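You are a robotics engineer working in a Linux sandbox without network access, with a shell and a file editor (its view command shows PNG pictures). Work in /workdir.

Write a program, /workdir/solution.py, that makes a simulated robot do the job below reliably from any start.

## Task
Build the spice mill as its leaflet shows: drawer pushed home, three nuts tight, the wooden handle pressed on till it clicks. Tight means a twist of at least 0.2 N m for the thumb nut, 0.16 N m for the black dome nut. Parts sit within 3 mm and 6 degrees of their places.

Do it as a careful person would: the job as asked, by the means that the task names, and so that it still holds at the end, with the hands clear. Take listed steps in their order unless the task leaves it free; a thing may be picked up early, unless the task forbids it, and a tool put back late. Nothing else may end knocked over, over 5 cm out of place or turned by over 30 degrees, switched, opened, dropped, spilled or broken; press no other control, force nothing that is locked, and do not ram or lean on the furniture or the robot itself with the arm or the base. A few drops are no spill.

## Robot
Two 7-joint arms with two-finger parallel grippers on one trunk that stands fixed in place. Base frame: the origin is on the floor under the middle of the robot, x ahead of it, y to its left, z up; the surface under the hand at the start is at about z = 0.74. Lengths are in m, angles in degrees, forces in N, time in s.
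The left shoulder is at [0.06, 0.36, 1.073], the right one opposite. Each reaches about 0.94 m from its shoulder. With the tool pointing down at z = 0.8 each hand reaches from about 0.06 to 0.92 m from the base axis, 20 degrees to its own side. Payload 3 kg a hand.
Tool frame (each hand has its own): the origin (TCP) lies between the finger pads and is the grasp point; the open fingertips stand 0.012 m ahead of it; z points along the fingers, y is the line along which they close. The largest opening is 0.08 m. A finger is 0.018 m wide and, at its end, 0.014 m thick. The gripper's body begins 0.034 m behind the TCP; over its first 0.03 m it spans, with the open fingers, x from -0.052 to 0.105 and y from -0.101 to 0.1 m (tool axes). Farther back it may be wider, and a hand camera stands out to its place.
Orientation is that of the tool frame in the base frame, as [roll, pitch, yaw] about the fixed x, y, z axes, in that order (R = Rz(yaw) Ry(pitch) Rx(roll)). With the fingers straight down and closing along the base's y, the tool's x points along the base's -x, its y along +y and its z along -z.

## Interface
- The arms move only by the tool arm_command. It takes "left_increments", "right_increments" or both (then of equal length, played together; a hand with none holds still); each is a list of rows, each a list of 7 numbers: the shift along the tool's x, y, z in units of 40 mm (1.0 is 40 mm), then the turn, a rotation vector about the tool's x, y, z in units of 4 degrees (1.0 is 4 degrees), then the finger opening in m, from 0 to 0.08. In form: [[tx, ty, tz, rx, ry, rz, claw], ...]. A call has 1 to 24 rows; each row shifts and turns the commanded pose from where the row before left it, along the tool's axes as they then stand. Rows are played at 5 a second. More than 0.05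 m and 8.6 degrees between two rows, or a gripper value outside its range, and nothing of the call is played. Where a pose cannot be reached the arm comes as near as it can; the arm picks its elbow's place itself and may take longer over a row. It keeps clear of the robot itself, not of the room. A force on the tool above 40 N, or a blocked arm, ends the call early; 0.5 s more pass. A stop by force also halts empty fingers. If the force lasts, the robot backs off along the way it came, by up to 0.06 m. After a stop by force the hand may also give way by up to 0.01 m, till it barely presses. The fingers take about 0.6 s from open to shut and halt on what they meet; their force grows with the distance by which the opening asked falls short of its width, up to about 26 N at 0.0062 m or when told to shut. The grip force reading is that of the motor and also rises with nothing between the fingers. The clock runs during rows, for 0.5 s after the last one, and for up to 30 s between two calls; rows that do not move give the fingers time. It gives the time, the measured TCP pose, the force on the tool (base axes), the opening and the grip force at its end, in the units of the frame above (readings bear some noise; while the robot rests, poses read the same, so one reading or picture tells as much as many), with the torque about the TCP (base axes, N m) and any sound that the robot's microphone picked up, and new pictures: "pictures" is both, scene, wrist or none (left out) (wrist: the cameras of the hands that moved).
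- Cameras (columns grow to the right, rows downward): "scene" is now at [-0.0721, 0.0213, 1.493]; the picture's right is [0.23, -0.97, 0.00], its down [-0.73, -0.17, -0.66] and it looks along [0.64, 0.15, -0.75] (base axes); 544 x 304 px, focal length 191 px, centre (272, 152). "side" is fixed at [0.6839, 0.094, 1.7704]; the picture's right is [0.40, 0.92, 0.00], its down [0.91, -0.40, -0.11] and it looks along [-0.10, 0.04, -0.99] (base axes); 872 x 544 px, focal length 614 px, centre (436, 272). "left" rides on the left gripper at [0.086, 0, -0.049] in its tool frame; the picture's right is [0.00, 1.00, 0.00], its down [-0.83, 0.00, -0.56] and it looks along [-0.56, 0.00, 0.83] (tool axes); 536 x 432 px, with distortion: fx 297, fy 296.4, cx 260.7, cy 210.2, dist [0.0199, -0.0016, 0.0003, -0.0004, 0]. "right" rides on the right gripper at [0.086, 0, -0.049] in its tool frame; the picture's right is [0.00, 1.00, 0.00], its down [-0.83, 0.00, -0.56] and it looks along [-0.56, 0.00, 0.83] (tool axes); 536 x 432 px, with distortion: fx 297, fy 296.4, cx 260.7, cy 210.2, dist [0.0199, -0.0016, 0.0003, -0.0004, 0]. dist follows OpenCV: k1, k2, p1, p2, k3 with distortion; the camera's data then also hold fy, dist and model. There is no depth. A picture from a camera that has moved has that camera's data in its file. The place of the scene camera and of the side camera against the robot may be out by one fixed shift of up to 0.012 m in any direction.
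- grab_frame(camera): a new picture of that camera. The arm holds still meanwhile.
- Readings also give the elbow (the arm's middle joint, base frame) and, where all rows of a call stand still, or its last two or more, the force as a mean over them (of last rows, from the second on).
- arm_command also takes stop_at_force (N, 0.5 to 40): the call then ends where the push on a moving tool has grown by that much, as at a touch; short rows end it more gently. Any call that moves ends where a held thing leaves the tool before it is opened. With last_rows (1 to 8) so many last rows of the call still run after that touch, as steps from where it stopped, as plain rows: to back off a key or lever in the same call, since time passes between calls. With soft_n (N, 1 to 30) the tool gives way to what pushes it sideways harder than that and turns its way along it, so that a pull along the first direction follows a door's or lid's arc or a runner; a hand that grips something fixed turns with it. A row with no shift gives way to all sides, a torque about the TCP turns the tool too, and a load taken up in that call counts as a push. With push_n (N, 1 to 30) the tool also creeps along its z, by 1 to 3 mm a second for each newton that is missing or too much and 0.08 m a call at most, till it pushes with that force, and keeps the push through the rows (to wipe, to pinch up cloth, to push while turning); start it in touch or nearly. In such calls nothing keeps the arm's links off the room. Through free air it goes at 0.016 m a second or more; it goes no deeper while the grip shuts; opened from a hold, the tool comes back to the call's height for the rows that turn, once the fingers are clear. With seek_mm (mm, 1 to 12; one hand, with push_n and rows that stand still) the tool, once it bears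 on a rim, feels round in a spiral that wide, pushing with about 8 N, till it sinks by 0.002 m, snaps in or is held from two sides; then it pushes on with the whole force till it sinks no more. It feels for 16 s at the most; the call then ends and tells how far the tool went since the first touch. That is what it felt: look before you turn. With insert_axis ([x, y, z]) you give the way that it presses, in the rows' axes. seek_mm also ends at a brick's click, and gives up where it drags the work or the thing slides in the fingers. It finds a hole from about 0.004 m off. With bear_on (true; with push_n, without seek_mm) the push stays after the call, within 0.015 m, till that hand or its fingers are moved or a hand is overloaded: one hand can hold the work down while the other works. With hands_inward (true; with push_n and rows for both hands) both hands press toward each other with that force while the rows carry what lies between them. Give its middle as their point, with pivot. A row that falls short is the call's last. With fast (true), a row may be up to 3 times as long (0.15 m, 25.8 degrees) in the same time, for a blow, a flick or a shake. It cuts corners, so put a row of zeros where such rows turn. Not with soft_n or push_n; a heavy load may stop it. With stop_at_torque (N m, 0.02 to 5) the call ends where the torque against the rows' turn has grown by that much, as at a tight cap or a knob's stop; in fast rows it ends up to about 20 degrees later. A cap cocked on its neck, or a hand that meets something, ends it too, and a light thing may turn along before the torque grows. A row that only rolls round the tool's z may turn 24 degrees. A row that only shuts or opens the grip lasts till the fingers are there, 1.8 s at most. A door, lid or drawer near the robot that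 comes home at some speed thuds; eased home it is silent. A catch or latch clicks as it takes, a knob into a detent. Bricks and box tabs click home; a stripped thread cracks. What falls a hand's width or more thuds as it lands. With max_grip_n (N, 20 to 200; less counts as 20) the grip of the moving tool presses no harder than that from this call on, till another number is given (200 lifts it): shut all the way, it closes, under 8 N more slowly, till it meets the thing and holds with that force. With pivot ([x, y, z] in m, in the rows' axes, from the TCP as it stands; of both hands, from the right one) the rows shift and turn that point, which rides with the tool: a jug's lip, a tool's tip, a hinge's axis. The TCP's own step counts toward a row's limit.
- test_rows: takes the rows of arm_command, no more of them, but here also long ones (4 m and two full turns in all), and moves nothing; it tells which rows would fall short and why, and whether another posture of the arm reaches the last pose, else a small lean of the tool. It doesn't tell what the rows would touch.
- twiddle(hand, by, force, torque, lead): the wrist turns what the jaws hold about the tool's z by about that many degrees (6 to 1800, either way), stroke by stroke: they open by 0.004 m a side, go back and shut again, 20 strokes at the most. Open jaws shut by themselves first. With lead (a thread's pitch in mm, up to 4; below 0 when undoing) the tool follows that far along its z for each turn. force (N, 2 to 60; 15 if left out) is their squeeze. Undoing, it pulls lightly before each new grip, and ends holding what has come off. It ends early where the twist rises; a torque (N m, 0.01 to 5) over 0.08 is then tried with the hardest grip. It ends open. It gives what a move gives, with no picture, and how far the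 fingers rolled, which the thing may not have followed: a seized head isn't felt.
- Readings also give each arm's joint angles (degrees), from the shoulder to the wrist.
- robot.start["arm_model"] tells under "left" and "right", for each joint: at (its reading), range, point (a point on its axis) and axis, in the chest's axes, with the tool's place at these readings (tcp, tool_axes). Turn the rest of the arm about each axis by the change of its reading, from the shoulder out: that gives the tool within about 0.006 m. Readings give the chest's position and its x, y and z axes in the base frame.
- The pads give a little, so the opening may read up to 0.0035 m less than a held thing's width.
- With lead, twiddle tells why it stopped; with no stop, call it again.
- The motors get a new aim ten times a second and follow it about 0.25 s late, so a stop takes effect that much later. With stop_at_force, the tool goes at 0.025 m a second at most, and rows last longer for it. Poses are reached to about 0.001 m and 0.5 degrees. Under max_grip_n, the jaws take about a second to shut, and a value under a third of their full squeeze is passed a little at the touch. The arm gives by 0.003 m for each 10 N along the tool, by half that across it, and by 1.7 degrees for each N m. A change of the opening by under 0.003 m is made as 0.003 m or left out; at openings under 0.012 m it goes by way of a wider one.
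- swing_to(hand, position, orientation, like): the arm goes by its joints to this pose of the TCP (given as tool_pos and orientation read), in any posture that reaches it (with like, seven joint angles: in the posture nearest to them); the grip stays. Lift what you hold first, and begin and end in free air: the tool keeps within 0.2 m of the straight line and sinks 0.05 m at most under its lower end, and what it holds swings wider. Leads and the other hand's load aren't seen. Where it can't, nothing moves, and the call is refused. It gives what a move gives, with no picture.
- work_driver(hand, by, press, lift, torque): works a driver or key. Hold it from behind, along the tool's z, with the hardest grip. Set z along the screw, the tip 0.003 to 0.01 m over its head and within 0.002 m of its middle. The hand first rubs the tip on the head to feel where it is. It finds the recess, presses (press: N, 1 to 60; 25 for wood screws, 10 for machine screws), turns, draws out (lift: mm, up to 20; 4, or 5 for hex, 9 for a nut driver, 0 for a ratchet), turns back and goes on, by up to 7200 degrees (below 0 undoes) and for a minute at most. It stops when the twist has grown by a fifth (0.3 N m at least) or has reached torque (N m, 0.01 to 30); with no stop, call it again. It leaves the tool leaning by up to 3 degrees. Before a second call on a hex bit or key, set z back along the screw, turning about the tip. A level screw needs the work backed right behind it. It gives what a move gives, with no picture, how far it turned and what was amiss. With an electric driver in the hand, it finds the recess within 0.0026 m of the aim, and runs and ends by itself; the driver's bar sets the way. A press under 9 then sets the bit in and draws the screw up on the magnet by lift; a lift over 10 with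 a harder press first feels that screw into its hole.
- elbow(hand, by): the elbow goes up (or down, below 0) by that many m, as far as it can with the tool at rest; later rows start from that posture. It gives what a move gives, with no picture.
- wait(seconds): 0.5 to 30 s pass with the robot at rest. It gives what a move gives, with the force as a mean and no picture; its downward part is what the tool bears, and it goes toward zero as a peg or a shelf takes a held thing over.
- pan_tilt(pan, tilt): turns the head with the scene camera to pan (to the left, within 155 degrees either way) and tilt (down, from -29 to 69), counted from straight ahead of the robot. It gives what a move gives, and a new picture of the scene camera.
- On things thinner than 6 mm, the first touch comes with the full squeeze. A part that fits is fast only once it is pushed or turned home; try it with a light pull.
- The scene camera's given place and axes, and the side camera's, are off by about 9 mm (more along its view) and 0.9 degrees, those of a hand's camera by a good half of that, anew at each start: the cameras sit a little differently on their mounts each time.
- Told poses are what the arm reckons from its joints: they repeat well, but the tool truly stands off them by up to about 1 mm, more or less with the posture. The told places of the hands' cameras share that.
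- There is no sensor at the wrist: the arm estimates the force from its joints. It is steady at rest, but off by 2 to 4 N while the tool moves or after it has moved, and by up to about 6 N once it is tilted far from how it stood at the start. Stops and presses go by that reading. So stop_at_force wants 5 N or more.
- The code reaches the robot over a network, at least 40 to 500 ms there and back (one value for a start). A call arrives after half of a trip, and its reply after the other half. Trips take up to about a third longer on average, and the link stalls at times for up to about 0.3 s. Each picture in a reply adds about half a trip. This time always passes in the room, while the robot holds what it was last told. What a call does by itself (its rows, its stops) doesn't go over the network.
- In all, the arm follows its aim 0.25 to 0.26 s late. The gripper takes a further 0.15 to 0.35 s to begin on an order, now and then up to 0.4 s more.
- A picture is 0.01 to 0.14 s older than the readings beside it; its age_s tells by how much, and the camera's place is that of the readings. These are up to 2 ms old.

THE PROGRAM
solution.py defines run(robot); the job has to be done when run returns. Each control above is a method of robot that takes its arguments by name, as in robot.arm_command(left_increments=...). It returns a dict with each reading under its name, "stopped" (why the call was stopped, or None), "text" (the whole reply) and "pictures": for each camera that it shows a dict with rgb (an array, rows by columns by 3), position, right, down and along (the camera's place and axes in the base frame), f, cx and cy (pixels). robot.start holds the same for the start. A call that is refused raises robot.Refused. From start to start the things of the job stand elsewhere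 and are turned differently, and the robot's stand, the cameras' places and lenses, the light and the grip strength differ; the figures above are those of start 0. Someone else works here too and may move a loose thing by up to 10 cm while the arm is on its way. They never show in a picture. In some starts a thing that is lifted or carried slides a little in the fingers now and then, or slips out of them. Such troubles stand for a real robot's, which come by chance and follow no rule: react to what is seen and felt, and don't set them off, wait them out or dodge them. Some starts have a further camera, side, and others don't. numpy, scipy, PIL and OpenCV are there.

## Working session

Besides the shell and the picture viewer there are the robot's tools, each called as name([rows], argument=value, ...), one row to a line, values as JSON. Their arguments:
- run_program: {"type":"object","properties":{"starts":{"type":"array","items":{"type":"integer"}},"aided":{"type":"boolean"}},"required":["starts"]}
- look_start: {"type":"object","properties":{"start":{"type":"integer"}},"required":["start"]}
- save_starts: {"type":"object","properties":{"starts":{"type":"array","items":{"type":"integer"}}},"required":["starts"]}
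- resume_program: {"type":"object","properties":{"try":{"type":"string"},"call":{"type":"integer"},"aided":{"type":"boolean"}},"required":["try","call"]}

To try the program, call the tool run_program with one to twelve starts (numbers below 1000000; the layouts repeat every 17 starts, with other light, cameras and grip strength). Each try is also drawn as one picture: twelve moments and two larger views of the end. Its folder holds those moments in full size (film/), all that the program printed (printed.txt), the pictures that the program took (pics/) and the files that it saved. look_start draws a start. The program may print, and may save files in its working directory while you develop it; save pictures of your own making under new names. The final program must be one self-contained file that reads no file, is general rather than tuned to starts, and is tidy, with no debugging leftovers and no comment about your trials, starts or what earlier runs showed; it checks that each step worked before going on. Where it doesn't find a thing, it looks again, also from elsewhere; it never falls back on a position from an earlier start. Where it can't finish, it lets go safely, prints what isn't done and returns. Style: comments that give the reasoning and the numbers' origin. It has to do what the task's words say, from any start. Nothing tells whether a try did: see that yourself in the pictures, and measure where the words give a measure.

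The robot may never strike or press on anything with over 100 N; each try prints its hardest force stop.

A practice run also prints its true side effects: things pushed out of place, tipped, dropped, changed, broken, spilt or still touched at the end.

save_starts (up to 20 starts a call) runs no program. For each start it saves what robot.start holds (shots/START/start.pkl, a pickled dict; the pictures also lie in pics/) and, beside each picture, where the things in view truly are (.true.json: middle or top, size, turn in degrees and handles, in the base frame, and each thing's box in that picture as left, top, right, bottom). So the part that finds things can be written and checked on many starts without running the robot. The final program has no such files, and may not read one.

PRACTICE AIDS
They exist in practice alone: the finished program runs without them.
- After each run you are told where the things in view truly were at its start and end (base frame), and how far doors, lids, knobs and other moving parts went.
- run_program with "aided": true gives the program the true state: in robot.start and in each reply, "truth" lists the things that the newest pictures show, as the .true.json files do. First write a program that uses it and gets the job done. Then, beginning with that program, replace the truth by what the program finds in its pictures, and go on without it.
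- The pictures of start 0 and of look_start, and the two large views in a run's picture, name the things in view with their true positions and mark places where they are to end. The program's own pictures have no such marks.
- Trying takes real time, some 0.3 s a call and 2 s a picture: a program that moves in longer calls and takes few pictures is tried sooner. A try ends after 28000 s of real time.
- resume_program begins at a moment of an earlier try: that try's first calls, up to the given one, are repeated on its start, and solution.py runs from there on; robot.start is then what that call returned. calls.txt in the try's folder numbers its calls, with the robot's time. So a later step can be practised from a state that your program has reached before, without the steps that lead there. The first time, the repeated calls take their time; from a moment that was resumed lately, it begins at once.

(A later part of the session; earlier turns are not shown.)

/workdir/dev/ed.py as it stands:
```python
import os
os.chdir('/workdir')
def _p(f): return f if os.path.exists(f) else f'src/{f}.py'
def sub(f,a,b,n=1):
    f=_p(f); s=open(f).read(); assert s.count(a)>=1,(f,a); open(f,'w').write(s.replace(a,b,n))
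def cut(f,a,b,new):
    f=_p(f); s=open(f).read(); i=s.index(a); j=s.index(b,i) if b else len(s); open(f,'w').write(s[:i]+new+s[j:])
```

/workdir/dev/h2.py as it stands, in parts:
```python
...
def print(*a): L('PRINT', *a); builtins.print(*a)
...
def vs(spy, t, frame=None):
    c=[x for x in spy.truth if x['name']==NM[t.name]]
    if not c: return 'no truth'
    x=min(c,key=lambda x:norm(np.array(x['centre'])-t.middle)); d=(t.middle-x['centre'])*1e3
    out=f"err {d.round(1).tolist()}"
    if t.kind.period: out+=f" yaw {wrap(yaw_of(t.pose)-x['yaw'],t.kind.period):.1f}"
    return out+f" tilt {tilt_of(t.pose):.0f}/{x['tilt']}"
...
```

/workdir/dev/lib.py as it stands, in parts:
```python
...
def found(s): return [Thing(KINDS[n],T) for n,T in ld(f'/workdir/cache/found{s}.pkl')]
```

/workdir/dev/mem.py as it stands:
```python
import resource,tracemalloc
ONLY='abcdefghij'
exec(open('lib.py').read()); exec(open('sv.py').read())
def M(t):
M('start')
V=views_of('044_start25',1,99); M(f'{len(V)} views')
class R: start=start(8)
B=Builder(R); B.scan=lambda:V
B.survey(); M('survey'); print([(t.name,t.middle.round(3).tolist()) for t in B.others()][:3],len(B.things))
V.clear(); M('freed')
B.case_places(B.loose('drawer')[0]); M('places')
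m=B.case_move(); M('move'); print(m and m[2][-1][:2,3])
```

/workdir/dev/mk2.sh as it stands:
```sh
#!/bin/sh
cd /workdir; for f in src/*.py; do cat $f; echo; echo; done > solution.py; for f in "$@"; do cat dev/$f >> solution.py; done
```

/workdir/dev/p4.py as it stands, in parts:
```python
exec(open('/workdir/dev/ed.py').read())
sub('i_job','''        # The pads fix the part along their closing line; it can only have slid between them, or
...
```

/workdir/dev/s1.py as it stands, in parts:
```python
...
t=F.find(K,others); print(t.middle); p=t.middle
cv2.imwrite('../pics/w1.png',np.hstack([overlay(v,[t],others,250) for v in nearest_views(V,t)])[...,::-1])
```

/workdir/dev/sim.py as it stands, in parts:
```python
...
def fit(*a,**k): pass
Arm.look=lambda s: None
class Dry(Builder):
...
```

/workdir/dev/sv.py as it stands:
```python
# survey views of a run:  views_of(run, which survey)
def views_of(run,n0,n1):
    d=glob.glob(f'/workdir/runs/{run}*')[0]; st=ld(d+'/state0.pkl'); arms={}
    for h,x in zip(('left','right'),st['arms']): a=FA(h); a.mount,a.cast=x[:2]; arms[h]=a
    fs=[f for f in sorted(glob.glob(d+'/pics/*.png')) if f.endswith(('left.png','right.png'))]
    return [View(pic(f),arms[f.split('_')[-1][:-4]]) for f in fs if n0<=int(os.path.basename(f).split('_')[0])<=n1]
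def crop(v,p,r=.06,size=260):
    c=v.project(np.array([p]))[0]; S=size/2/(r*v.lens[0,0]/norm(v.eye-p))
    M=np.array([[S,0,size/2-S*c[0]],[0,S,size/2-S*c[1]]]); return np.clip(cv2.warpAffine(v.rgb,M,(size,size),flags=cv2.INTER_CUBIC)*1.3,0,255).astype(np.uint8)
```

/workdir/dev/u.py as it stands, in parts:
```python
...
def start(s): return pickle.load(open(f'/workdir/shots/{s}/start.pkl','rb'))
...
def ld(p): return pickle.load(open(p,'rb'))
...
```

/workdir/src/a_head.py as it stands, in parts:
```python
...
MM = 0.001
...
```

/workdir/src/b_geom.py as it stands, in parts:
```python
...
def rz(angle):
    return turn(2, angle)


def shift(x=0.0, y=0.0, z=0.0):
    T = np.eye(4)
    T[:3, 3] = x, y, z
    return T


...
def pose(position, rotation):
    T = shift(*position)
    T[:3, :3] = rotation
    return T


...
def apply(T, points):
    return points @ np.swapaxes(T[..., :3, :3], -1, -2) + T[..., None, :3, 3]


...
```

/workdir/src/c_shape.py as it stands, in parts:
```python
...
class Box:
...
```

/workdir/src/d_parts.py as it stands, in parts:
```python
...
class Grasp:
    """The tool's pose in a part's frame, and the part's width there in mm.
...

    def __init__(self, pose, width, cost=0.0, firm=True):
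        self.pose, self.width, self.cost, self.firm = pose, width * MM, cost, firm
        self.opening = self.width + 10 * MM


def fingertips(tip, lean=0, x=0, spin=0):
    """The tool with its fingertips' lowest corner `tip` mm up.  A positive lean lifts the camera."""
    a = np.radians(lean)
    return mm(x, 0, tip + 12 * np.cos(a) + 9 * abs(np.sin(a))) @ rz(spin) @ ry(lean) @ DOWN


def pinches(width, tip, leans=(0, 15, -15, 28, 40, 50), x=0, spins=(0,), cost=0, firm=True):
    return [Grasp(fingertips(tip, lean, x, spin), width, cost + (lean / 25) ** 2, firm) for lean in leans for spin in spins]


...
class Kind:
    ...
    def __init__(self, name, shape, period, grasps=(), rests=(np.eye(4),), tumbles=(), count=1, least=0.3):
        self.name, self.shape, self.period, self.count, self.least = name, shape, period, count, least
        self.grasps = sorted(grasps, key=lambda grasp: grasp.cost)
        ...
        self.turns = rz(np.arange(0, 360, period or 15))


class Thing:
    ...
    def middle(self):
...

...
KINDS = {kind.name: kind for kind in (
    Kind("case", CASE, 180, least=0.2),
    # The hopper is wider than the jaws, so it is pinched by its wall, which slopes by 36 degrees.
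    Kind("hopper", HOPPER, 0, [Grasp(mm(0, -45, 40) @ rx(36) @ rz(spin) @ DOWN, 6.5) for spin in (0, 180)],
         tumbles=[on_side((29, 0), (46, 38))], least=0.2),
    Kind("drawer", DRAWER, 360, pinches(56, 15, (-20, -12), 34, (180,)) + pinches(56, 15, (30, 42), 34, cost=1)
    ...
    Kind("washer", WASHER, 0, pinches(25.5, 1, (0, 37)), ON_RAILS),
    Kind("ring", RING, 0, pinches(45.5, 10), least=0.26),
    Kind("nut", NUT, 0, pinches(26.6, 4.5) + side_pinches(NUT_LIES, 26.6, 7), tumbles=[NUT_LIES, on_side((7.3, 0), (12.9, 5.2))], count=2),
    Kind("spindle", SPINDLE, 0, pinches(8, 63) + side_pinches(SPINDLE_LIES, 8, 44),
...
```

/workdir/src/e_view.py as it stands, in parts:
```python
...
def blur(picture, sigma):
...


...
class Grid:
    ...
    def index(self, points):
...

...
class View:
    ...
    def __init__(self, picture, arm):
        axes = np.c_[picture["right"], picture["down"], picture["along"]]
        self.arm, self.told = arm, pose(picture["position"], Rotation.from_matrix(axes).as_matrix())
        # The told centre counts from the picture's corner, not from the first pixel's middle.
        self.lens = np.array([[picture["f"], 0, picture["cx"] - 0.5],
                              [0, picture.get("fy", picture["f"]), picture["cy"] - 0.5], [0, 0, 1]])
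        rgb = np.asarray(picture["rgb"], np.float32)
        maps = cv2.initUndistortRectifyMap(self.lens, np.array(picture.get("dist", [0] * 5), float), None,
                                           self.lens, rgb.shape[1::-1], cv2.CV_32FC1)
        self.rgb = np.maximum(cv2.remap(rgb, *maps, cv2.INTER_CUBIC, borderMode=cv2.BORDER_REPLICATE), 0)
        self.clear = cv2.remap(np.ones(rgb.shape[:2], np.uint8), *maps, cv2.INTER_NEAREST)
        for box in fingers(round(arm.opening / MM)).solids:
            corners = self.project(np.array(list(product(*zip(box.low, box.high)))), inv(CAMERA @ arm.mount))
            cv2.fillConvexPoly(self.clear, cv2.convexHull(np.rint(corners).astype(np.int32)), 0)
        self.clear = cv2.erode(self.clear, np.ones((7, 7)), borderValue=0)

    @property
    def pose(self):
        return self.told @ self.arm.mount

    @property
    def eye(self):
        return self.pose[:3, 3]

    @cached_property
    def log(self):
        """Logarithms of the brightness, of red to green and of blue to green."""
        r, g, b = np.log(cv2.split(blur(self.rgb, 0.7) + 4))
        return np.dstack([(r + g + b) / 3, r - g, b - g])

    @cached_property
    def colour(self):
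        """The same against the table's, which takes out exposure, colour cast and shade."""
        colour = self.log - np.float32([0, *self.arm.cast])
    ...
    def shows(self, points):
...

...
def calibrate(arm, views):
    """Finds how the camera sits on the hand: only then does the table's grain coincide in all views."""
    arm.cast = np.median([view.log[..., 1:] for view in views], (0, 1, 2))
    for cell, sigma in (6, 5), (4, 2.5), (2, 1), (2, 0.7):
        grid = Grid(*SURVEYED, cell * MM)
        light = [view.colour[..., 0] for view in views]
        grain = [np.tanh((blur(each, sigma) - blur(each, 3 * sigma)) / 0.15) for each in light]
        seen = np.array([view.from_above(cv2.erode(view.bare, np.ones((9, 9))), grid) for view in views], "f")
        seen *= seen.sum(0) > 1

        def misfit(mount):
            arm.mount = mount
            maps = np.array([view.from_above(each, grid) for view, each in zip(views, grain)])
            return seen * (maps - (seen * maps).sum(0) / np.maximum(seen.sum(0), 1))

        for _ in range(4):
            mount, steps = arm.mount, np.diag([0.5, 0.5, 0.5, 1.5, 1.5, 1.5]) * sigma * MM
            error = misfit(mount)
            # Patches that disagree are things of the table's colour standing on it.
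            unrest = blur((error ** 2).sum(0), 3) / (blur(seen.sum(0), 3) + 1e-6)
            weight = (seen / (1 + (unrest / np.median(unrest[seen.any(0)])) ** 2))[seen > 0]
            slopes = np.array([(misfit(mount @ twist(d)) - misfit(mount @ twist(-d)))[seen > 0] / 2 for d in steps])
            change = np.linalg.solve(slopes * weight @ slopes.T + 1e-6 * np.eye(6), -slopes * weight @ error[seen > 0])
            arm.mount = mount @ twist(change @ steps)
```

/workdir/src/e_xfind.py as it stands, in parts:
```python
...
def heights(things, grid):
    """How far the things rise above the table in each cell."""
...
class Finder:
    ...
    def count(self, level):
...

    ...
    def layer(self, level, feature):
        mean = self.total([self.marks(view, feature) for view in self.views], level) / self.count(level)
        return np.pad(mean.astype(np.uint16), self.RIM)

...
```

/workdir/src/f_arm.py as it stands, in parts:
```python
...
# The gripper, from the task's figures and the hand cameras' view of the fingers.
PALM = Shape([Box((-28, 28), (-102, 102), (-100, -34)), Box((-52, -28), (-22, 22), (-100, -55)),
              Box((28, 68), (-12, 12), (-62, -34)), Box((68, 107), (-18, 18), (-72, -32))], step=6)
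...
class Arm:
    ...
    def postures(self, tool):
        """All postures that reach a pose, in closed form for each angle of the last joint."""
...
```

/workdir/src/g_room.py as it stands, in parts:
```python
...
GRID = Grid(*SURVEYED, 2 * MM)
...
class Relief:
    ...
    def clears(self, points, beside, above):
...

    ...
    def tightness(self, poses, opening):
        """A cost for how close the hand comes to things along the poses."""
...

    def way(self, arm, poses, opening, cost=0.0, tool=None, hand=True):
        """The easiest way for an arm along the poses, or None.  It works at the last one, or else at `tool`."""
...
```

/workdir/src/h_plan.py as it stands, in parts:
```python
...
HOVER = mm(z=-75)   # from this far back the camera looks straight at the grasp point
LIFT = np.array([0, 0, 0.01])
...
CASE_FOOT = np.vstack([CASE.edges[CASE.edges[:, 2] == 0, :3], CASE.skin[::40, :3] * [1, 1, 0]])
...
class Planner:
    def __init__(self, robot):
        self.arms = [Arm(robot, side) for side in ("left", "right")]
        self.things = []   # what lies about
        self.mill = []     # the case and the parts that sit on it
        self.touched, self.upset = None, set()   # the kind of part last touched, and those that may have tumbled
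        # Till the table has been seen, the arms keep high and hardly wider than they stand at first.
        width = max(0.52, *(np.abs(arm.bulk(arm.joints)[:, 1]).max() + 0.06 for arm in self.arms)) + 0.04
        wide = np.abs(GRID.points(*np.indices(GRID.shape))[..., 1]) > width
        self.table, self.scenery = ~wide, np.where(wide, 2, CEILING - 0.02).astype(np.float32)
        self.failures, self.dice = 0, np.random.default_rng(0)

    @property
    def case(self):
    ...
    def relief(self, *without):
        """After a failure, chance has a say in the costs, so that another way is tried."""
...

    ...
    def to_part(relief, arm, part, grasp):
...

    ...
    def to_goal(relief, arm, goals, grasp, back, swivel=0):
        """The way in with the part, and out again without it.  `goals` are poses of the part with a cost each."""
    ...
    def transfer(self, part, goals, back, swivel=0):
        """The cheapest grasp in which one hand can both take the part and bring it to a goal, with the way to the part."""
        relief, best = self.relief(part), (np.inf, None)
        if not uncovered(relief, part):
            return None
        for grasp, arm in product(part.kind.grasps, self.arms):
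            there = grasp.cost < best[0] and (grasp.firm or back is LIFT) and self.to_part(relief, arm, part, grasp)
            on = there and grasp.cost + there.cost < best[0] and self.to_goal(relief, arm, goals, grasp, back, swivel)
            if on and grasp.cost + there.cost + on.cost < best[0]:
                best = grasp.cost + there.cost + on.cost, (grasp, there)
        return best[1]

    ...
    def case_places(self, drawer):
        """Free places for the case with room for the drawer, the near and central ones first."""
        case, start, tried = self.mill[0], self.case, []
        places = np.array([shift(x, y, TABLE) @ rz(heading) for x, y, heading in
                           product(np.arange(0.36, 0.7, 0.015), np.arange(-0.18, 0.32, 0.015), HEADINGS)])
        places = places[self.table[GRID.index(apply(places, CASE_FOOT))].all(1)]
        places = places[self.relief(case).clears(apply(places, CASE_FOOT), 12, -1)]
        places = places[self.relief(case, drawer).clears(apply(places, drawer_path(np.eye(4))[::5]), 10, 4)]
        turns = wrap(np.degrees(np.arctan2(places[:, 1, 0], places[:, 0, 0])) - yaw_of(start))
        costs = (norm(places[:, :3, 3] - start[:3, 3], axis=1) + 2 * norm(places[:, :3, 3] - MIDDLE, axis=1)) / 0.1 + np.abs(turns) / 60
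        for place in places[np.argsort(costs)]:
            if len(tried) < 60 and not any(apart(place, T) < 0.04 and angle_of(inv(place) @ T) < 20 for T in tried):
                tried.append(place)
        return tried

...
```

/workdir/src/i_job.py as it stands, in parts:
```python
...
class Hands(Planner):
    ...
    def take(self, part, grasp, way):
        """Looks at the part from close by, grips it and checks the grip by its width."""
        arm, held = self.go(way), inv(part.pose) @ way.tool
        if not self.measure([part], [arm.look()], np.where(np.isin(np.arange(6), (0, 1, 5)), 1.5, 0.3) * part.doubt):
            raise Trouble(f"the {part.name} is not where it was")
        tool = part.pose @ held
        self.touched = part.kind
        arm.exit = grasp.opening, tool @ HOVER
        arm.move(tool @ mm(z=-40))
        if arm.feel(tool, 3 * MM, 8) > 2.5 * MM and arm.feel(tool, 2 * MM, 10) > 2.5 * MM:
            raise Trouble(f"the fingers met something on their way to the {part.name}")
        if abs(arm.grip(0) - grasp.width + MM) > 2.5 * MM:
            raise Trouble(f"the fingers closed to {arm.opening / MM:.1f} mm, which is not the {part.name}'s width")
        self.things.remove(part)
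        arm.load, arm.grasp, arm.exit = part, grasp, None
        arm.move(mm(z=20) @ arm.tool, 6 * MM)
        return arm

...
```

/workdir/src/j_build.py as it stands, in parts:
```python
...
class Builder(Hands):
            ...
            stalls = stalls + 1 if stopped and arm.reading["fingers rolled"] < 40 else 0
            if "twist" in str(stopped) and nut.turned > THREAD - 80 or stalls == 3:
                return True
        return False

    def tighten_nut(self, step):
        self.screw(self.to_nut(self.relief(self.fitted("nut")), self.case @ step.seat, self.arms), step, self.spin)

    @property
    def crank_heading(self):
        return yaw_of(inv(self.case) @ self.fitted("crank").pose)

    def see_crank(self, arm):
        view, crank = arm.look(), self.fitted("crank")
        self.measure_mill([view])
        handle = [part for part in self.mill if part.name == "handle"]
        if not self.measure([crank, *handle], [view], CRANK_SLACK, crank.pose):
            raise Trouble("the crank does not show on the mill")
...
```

View /workdir/pics/w1.png

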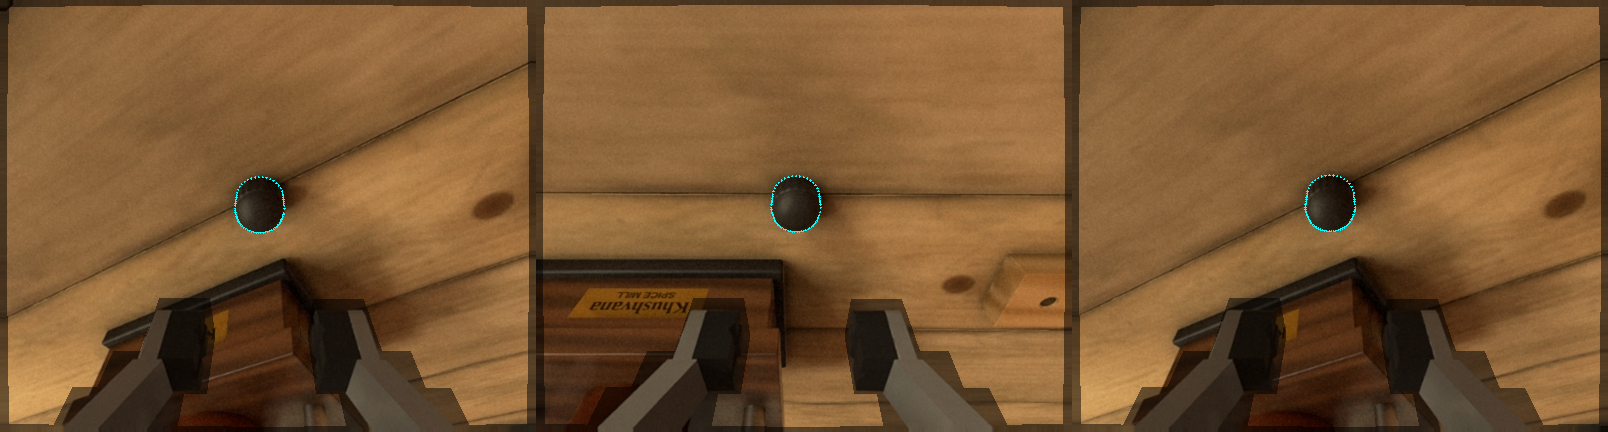

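```bash
cd /workdir/dev && cat > p5.py <<'E'
exec(open('/workdir/dev/ed.py').read())
sub('f_arm','Box((-52, -28), (-22, 22), (-100, -55))','Box((-52, -28), (-22, 22), (-100, -45))')
sub('e_xfind','return np.pad(mean.astype(np.uint16), self.RIM)','return np.pad(mean.astype(np.uint8), self.RIM)')
sub('e_view','''        rgb = np.asarray(picture["rgb"], np.float32)
''','''        rgb = np.ascontiguousarray(picture["rgb"], np.uint8)
''')
sub('e_view','''self.rgb = np.maximum(cv2.remap(rgb, *maps, cv2.INTER_CUBIC, borderMode=cv2.BORDER_REPLICATE), 0)''','''self.rgb = cv2.remap(rgb, *maps, cv2.INTER_CUBIC, borderMode=cv2.BORDER_REPLICATE)''')
sub('e_view','''    @cached_property
    def log(self):''','''    @property
    def log(self):''')
sub('e_view','blur(self.rgb, 0.7) + 4','blur(np.float32(self.rgb), 0.7) + 4')
sub('e_view','np.median([view.log[..., 1:] for view in views], (0, 1, 2))','np.median([view.log[::2, ::2, 1:].copy() for view in views], (0, 1, 2))')
sub('h_plan','''        places = places[self.table[GRID.index(apply(places, CASE_FOOT))].all(1)]
        places = places[self.relief(case).clears(apply(places, CASE_FOOT), 12, -1)]
''','''        for foot in CASE_FOOT[::12], CASE_FOOT:   # a few of its points sort out most places
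            places = places[self.table[GRID.index(apply(places, foot))].all(1)]
            places = places[self.relief(case).clears(apply(places, foot), 12, -1)]
''')
E
python3 p5.py; python3 mem.py; cat simall.sh; grep -n "rgb" ../src/*.py | cut -c1-150
```

```text
start rss 97 peak 100 1s
22 views rss 122 peak 122 1s
survey rss 487 peak 507 42s
[('hopper', [0.612, 0.316, 0.76]), ('drawer', [0.457, -0.144, 0.758]), ('bar', [0.597, -0.132, 0.758])] 14
freed rss 487 peak 487 42s
places rss 488 peak 489 42s
move rss 488 peak 489 115s
[0.405 0.135]
#!/bin/sh
cd /workdir/dev; export OMP_NUM_THREADS=1 OPENBLAS_NUM_THREADS=1; python sim.py 0 1 2 3 4 5 6 7 8 > /tmp/a.txt 2>&1 & python sim.py 9 10 11 12 13 14 15 16 > /tmp/b.txt 2>&1; wait; cat /tmp/a.txt /tmp/b.txt
../src/e_view.py:59:        rgb = np.ascontiguousarray(picture["rgb"], np.uint8)
../src/e_view.py:61:                                           self.lens, rgb.shape[1::-1], cv2.CV_32FC1)
../src/e_view.py:62:        self.rgb = cv2.remap(rgb, *maps, cv2.INTER_CUBIC, borderMode=cv2.BORDER_REPLICATE)
../src/e_view.py:63:        self.clear = cv2.remap(np.ones(rgb.shape[:2], np.uint8), *maps, cv2.INTER_NEAREST)
../src/e_view.py:80:        r, g, b = np.log(cv2.split(blur(np.float32(self.rgb), 0.7) + 4))
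../src/e_view.py:101:        r, g, b = cv2.split(self.rgb / np.exp(np.float32([self.arm.cast[0], 0, self.arm.cast[1]])))
```

```bash
cd /workdir/dev && cat > p6.py <<'E'
exec(open('/workdir/dev/ed.py').read())
sub('h_plan','''        self.failures, self.dice = 0, np.random.default_rng(0)
''','''        self.failures, self.dice = 0, np.random.default_rng(0)
        self.used = []   # the grasps that have been made
''')
sub('h_plan','''            there = grasp.cost < best[0] and (grasp.firm or back is LIFT) and self.to_part(relief, arm, part, grasp)
            on = there and grasp.cost + there.cost < best[0] and self.to_goal(relief, arm, goals, grasp, back, swivel)
            if on and grasp.cost + there.cost + on.cost < best[0]:
                best = grasp.cost + there.cost + on.cost, (grasp, there)
''','''            cost = grasp.cost + 0.5 * self.failures * self.used.count(grasp)
            there = cost < best[0] and (grasp.firm or back is LIFT) and self.to_part(relief, arm, part, grasp)
            on = there and cost + there.cost < best[0] and self.to_goal(relief, arm, goals, grasp, back, swivel)
            if on and cost + there.cost + on.cost < best[0]:
                best = cost + there.cost + on.cost, (grasp, there)
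''')
sub('i_job','''        self.touched = part.kind
''','''        self.touched = part.kind
        self.used.append(grasp)
''')
E
python3 p6.py; timeout 570 ./simall.sh | cut -c1-260
```

```text
Traceback (most recent call last):
  File "/workdir/dev/sim.py", line 116, in <module>
    elif a!='-v': dry(int(a),layout(int(a)))
                  ~~~^^^^^^^^^^^^^^^^^^^^^^^
  File "/workdir/dev/sim.py", line 105, in dry
    while left and B.persist(left[0]): left.pop(0)
                   ~~~~~~~~~^^^^^^^^^
  File "/workdir/src/j_build.py", line 257, in persist
    self.build(step)
    ~~~~~~~~~~^^^^^^
  File "/workdir/src/j_build.py", line 236, in build
    self.insert(self.near, step)
    ~~~~~~~~~~~^^^^^^^^^^^^^^^^^
  File "/workdir/src/i_job.py", line 242, in insert
    trust = 1 if view.eye[2] > part.middle[2] + 0.03 else 0.35
                 ^^^^^^^^
AttributeError: 'NoneType' object has no attribute 'eye'
Traceback (most recent call last):
  File "/workdir/dev/sim.py", line 116, in <module>
    elif a!='-v': dry(int(a),layout(int(a)))
                  ~~~^^^^^^^^^^^^^^^^^^^^^^^
  File "/workdir/dev/sim.py", line 105, in dry
    while left and B.persist(left[0]): left.pop(0)
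                   ~~~~~~~~~^^^^^^^^^
  File "/workdir/src/j_build.py", line 257, in persist
    self.build(step)
    ~~~~~~~~~~^^^^^^
  File "/workdir/src/j_build.py", line 236, in build
    self.insert(self.near, step)
    ~~~~~~~~~~~^^^^^^^^^^^^^^^^^
  File "/workdir/src/i_job.py", line 242, in insert
    trust = 1 if view.eye[2] > part.middle[2] + 0.03 else 0.35
                 ^^^^^^^^
AttributeError: 'NoneType' object has no attribute 'eye'
```

```bash
cd /workdir/dev && sed -i 's/^Arm.look=lambda s: None/import types; Arm.look=lambda s: types.SimpleNamespace(eye=np.zeros(3))/' sim.py && ./simall.sh > /tmp/simall.txt; cut -c1-260 /tmp/simall.txt
```

```text
Still running in the background as job /tmp/bash_jobs.1000/8f5754e15507 (pid 12404).
```

```bash
cut -c1-260 /tmp/simall.txt; cd /workdir; dev/mk2.sh h2.py
```

```text
0 OK 108s h0.29 case [0.58 0.08] -80 -> [0.6  0.12] -135; ASIDE crank [0.44 0.11]; az60; az-0
1 OK 78s h0.27 case [0.51 0.05] -165 -> [0.48 0.05] 30; ASIDE drawer [0.4  0.21]; via1; az30; ASIDE handle [0.67 0.  ]; az0
2 OK 19s h0.27 via1; via1; edge; az15; az-0
3 OK 46s h0.26 ASIDE drawer [0.32 0.07]; ASIDE crank [0.4  0.03]; az30; az0
4 OK 52s h0.29 ASIDE drawer [0.34 0.13]; az60; az-0
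5 OK 85s h0.36 case [ 0.51 -0.02] 1 -> [ 0.5  -0.06] 75; via1; via1; az-120; az-0
6 OK 87s h0.25 case [0.55 0.09] 6 -> [0.47 0.12] 60; ASIDE drawer [ 0.39 -0.12]; edge; az-30; edge; az0
7 OK 77s h0.32 case [0.73 0.12] -13 -> [0.69 0.14] -120; az45; az-0
8 OK 78s h0.28 case [0.6  0.12] -86 -> [0.4  0.14] -90; az30; az0; via1
9 OK 124s h0.29 case [0.62 0.1 ] -115 -> [0.54 0.11] -90; ASIDE crank [0.35 0.03]; via1; az30; ASIDE handle [ 0.41 -0.04]; az0
10 OK 115s h0.26 case [0.58 0.18] -96 -> [0.57 0.18] -105; ASIDE crank [0.44 0.06]; az30; az-0
11 FAIL nut 76s h0.27 case [0.55 0.23] 20 -> [0.48 0.23] 15; via1; [0.834 0.456 0.74 ] top1 all/tips/palm/both/ik/way [312  40   4   2   1   0] seat 22; !no hand can get at the nut.; exam nut 1; !no hand can get at the nut.
12 OK 58s h0.24 case [0.49 0.13] 59 -> [0.39 0.05] 45; az30; az-0
13 OK 18s h0.27 ASIDE drawer [0.61 0.07]; edge; az-45; az-0
14 OK 69s h0.42 case [0.63 0.18] 0 -> [0.59 0.2 ] -60; ASIDE drawer [0.38 0.13]; via1; edge; az-30; az-0
15 OK 21s h0.26 ASIDE crank [0.62 0.14]; !no nut is in sight.; edge; via1; via1; az45; az0
16 OK 49s h0.26 case [0.63 0.22] 96 -> [0.6  0.29] -105; ASIDE crank [ 0.44 -0.03]; !no nut is in sight.; az30; az-0
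```

```bash
cd /workdir/dev && cat > c2.py <<'E'
exec(open('lib.py').read()); exec(open('sv.py').read())
def show(top,things,c=(.78,.42),r=.2):
    h=np.maximum(top,heights(things,GRID)); i,j=GRID.index(np.array(c)); n=int(r/GRID.cell)
    h=np.pad(h,n,mode='edge')[i:i+2*n,j:j+2*n][::-1,::-1]
    im=cv2.applyColorMap(np.uint8(np.clip(np.sqrt(h/.3),0,1)*255),cv2.COLORMAP_TURBO)[...,::-1]; return cv2.resize(im,(450,450),interpolation=cv2.INTER_NEAREST)
st=ld('/workdir/runs/044_start28/state0.pkl'); T=[Thing(KINDS[n],P) for n,P in st['things']+st['mill']]
a=show(ld('/workdir/cache/top11.pkl')[1],found(11)); b=show(st['scenery'],T)
V=views_of('044_start28',1,30); p=np.array([.834,.456,.747]); vs=sorted([v for v in V if v.shows(p[None])[0]],key=lambda v:norm(v.eye-p))
cv2.imwrite('../pics/w1.png',np.hstack([a,b,crop(vs[0],p,.16,450)])[...,::-1])
E
python3 c2.py
```

```text
(no output)
```

View /workdir/pics/w1.png

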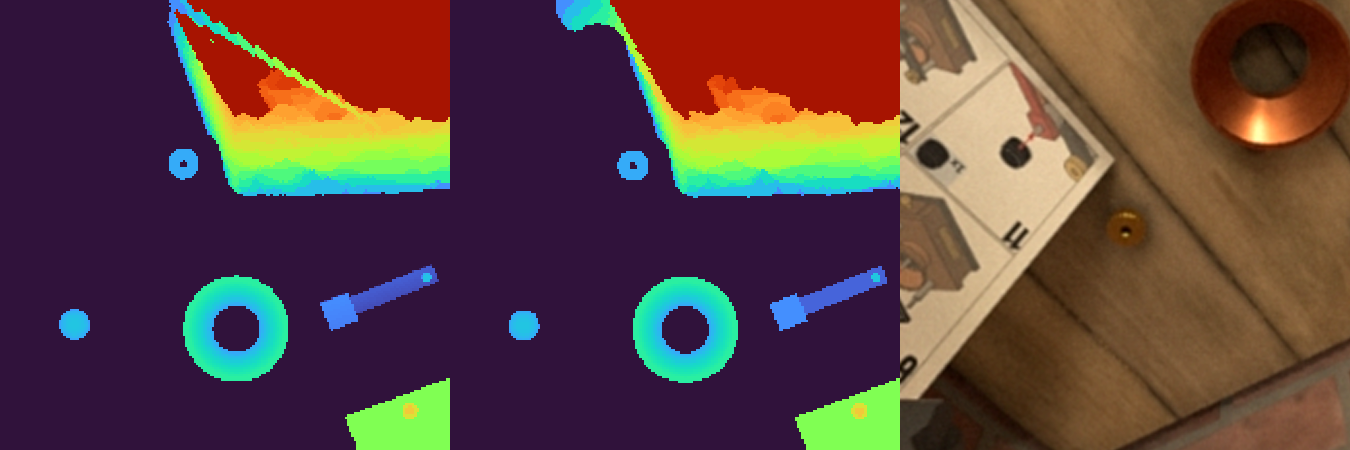

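```bash
cd /workdir/dev && cat > c3.py <<'E'
ONLY='abcdefghij'
exec(open('lib.py').read())
class Rb: start=start(11)
st=ld('/workdir/runs/044_start28/state0.pkl')
for tag,top in('cache',ld('/workdir/cache/top11.pkl')[1]),('run',st['scenery']):
    B=Builder(Rb); B.scenery=top; T=[Thing(KINDS[n],P) for n,P in st['things']]
    nut=max((t for t in T if t.name=='nut'),key=lambda t:t.middle[0]); B.things=[t for t in T if t.name in('dome','crank','collar')]
    R=B.relief(); A=B.arms[0]; p=shift(*nut.pose[:3,3])
    for op,x in (10,0),(6,0),(10,5),(6,5),(6,-5):
        print(tag,op,x)
        for lean in (-20,-10,0,15,28,40,50,57):
            s=''
            for h in range(0,360,5):
                tool=p@rz(h)@fingertips(4.5,lean,x); o=(26.6+op)*MM
                if R.tightness([tool@HOVER,tool],o)==np.inf: s+='.'
                elif not(len(A.postures(tool)) and len(A.postures(tool@HOVER))): s+='k'
                else: s+='O' if R.way(A,[tool@HOVER,tool],o) else 'a'
            if s.strip('.'): print(f'{lean:4d}',s)
E
python3 c3.py
```

```text
cache 10 0
 -20 ........................................................OOOOOOOO........
  50 .................kkkka......aa..........................................
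cache 6 0
 -20 ........................................................OOOOOOOO........
  50 .................kkkka......aaa.........................................
cache 10 5
  50 .................kkkk........aaO........................................
cache 6 5
  50 .................kkkk........aaOOO......................................
cache 6 -5
 -20 .......................................................OOOOOOOOOOOO.....
  50 ..................kk....................................................
run 10 0
 -20 ..........................................................OOOO..........
  50 ..................kkkaaa................................................
run 6 0
 -20 ..........................................................OOOO..........
  50 ..................kkkaaa....a...........................................
run 10 5
  50 ..................kkka.......aaO........................................
run 6 5
  50 ..................kkka.......aaO........................................
run 6 -5
 -20 ........................................................OOOOOOOOOOO.....
```

```bash
cd /workdir/dev && cat > p7.py <<'E'
exec(open('/workdir/dev/ed.py').read())
sub('d_parts','''    def __init__(self, pose, width, cost=0.0, firm=True):
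        self.pose, self.width, self.cost, self.firm = pose, width * MM, cost, firm
        self.opening = self.width + 10 * MM
''','''    def __init__(self, pose, width, cost=0.0, firm=True, room=10):
        self.pose, self.width, self.cost, self.firm = pose, width * MM, cost, firm
        self.opening = (width + room) * MM
''')
sub('d_parts','''def pinches(width, tip, leans=(0, 15, -15, 28, 40, 50), x=0, spins=(0,), cost=0, firm=True):
    return [Grasp(fingertips(tip, lean, x, spin), width, cost + (lean / 25) ** 2, firm) for lean in leans for spin in spins]
''','''def pinches(width, tip, leans, x=0, spins=(0,), cost=0, firm=True):
    return [Grasp(fingertips(tip, lean, x, spin), width, cost + (lean / 25) ** 2, firm) for lean in leans for spin in spins]


def round_pinches(width, tip):
    """Beyond these leans the camera or the hand's back would meet the table.  Out of
    a tight corner, a round part is taken off its middle by fingers that are hardly open."""
    return (pinches(width, tip, (0, 15, -12, -21, 28, 40, 50))
            + [Grasp(fingertips(tip, lean, x), width, 6, False, 6) for lean in (0, -21, 28, 50) for x in (-5, 5)])
''')
for a in ('45.5, 10','26.6, 4.5','8, 63','25.4, 3','24.6, 4'): sub('d_parts',f' pinches({a})',f' round_pinches({a})')
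E
python3 p7.py; grep -n "pinches(" ../src/d_parts.py | cut -c1-120 | tail -12; (python3 sim.py r044_start28 > /tmp/a.txt &  python3 sim.py -v 11; wait; cat /tmp/a.txt) | cut -c1-400
```

```text
114:    Kind("drawer", DRAWER, 360, pinches(56, 15, (-20, -12), 34, (180,)) + pinches(56, 15, (30, 42), 34, cost=1)
115:         + pinches(56, 15, (0, 30), -5, (0, 180), 3) + pinches(10, 27.5, (0, 25), 39.5, (90, 270), 4, False), least=
116:    Kind("bar", BAR, 180, pinches(22, 1.2, (0, 15), 40, (180,)) + pinches(22, 1.2, (0, 15, 37), 40, cost=0.5), ON_RA
118:    Kind("crank", CRANK, 360, pinches(24, 2, (0, 15, -15, 28, 40)) + pinches(24, 2, spins=(180,)) + pinches(14, 1, (
119:         + pin_pinches() + pinches(24, 5, (0, 20, -20, 37, -37), spins=(90, 270), cost=3, firm=False),
122:    Kind("washer", WASHER, 0, pinches(25.5, 1, (0, 37)), ON_RAILS),
123:    Kind("ring", RING, 0, round_pinches(45.5, 10), least=0.26),
124:    Kind("nut", NUT, 0, round_pinches(26.6, 4.5) + side_pinches(NUT_LIES, 26.6, 7), tumbles=[NUT_LIES, on_side((7.3,
125:    Kind("spindle", SPINDLE, 0, round_pinches(8, 63) + side_pinches(SPINDLE_LIES, 8, 44),
127:    Kind("dome", DOME, 0, round_pinches(25.4, 3) + side_pinches(DOME_LIES, 25.4, 12), tumbles=[DOME_LIES]),
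128:    Kind("collar", COLLAR, 0, round_pinches(24.6, 4), least=0.2),
134:         + side_pinches(HANDLE_LIES, 38, 15.6, product((0, 25), (90, 270))), [HANDLE_LIES], [np.eye(4)], least=0.24)Traceback (most recent call last):
  File "/workdir/dev/sim.py", line 3, in <module>
    exec(open('lib.py').read())
    ~~~~^^^^^^^^^^^^^^^^^^^^^^^
  File "<string>", line 4, in <module>
  File "/workdir/src/d_parts.py", line 118, in <module>
    Kind("crank", CRANK, 360, pinches(24, 2, (0, 15, -15, 28, 40)) + pinches(24, 2, spins=(180,)) + pinches(14, 1, (0, 25), 45, (0, 180), 3)
                                                                     ~~~~~~~^^^^^^^^^^^^^^^^^^^^^
TypeError: pinches() missing 1 required positional argument: 'leans'
Traceback (most recent call last):
  File "/workdir/dev/sim.py", line 3, in <module>
    exec(open('lib.py').read())
    ~~~~^^^^^^^^^^^^^^^^^^^^^^^
  File "<string>", line 4, in <module>
  File "/workdir/src/d_parts.py", line 118, in <module>
    Kind("crank", CRANK, 360, pinches(24, 2, (0, 15, -15, 28, 40)) + pinches(24, 2, spins=(180,)) + pinches(14, 1, (0, 25), 45, (0, 180), 3)
                                                                     ~~~~~~~^^^^^^^^^^^^^^^^^^^^^
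TypeError: pinches() missing 1 required positional argument: 'leans'
```

```bash
cd /workdir/dev && sed -i 's/pinches(24, 2, spins=(180,))/pinches(24, 2, (0, 15, -15, 28, 40, 50), spins=(180,))/' ../src/d_parts.py; (python3 sim.py r044_start28 > /tmp/a.txt &  python3 sim.py -v 11; wait; cat /tmp/a.txt) | cut -c1-400; cd ..; dev/mk2.sh h2.py
```

```text
11 OK 99s h0.28 case [0.55 0.23] 20 -> [0.48 0.23] 15; drawer:l20/0.8; via1; ring:r12/1.5; spindle:l12/0.8; hopper:l36/0.6; bar:l15/0.2; nut:l0/0.1; nut:l21/2.5; washer:l0/1.7; collar:l0/0.5; crank:l15/0.5; dome:l0/0.3; az45; handle:r12/0.4; edge; az0
r044_start28 OK 104s h0.28 case [0.55 0.23] 20 -> [0.48 0.23] 15; via1; az45; edge; az0
```

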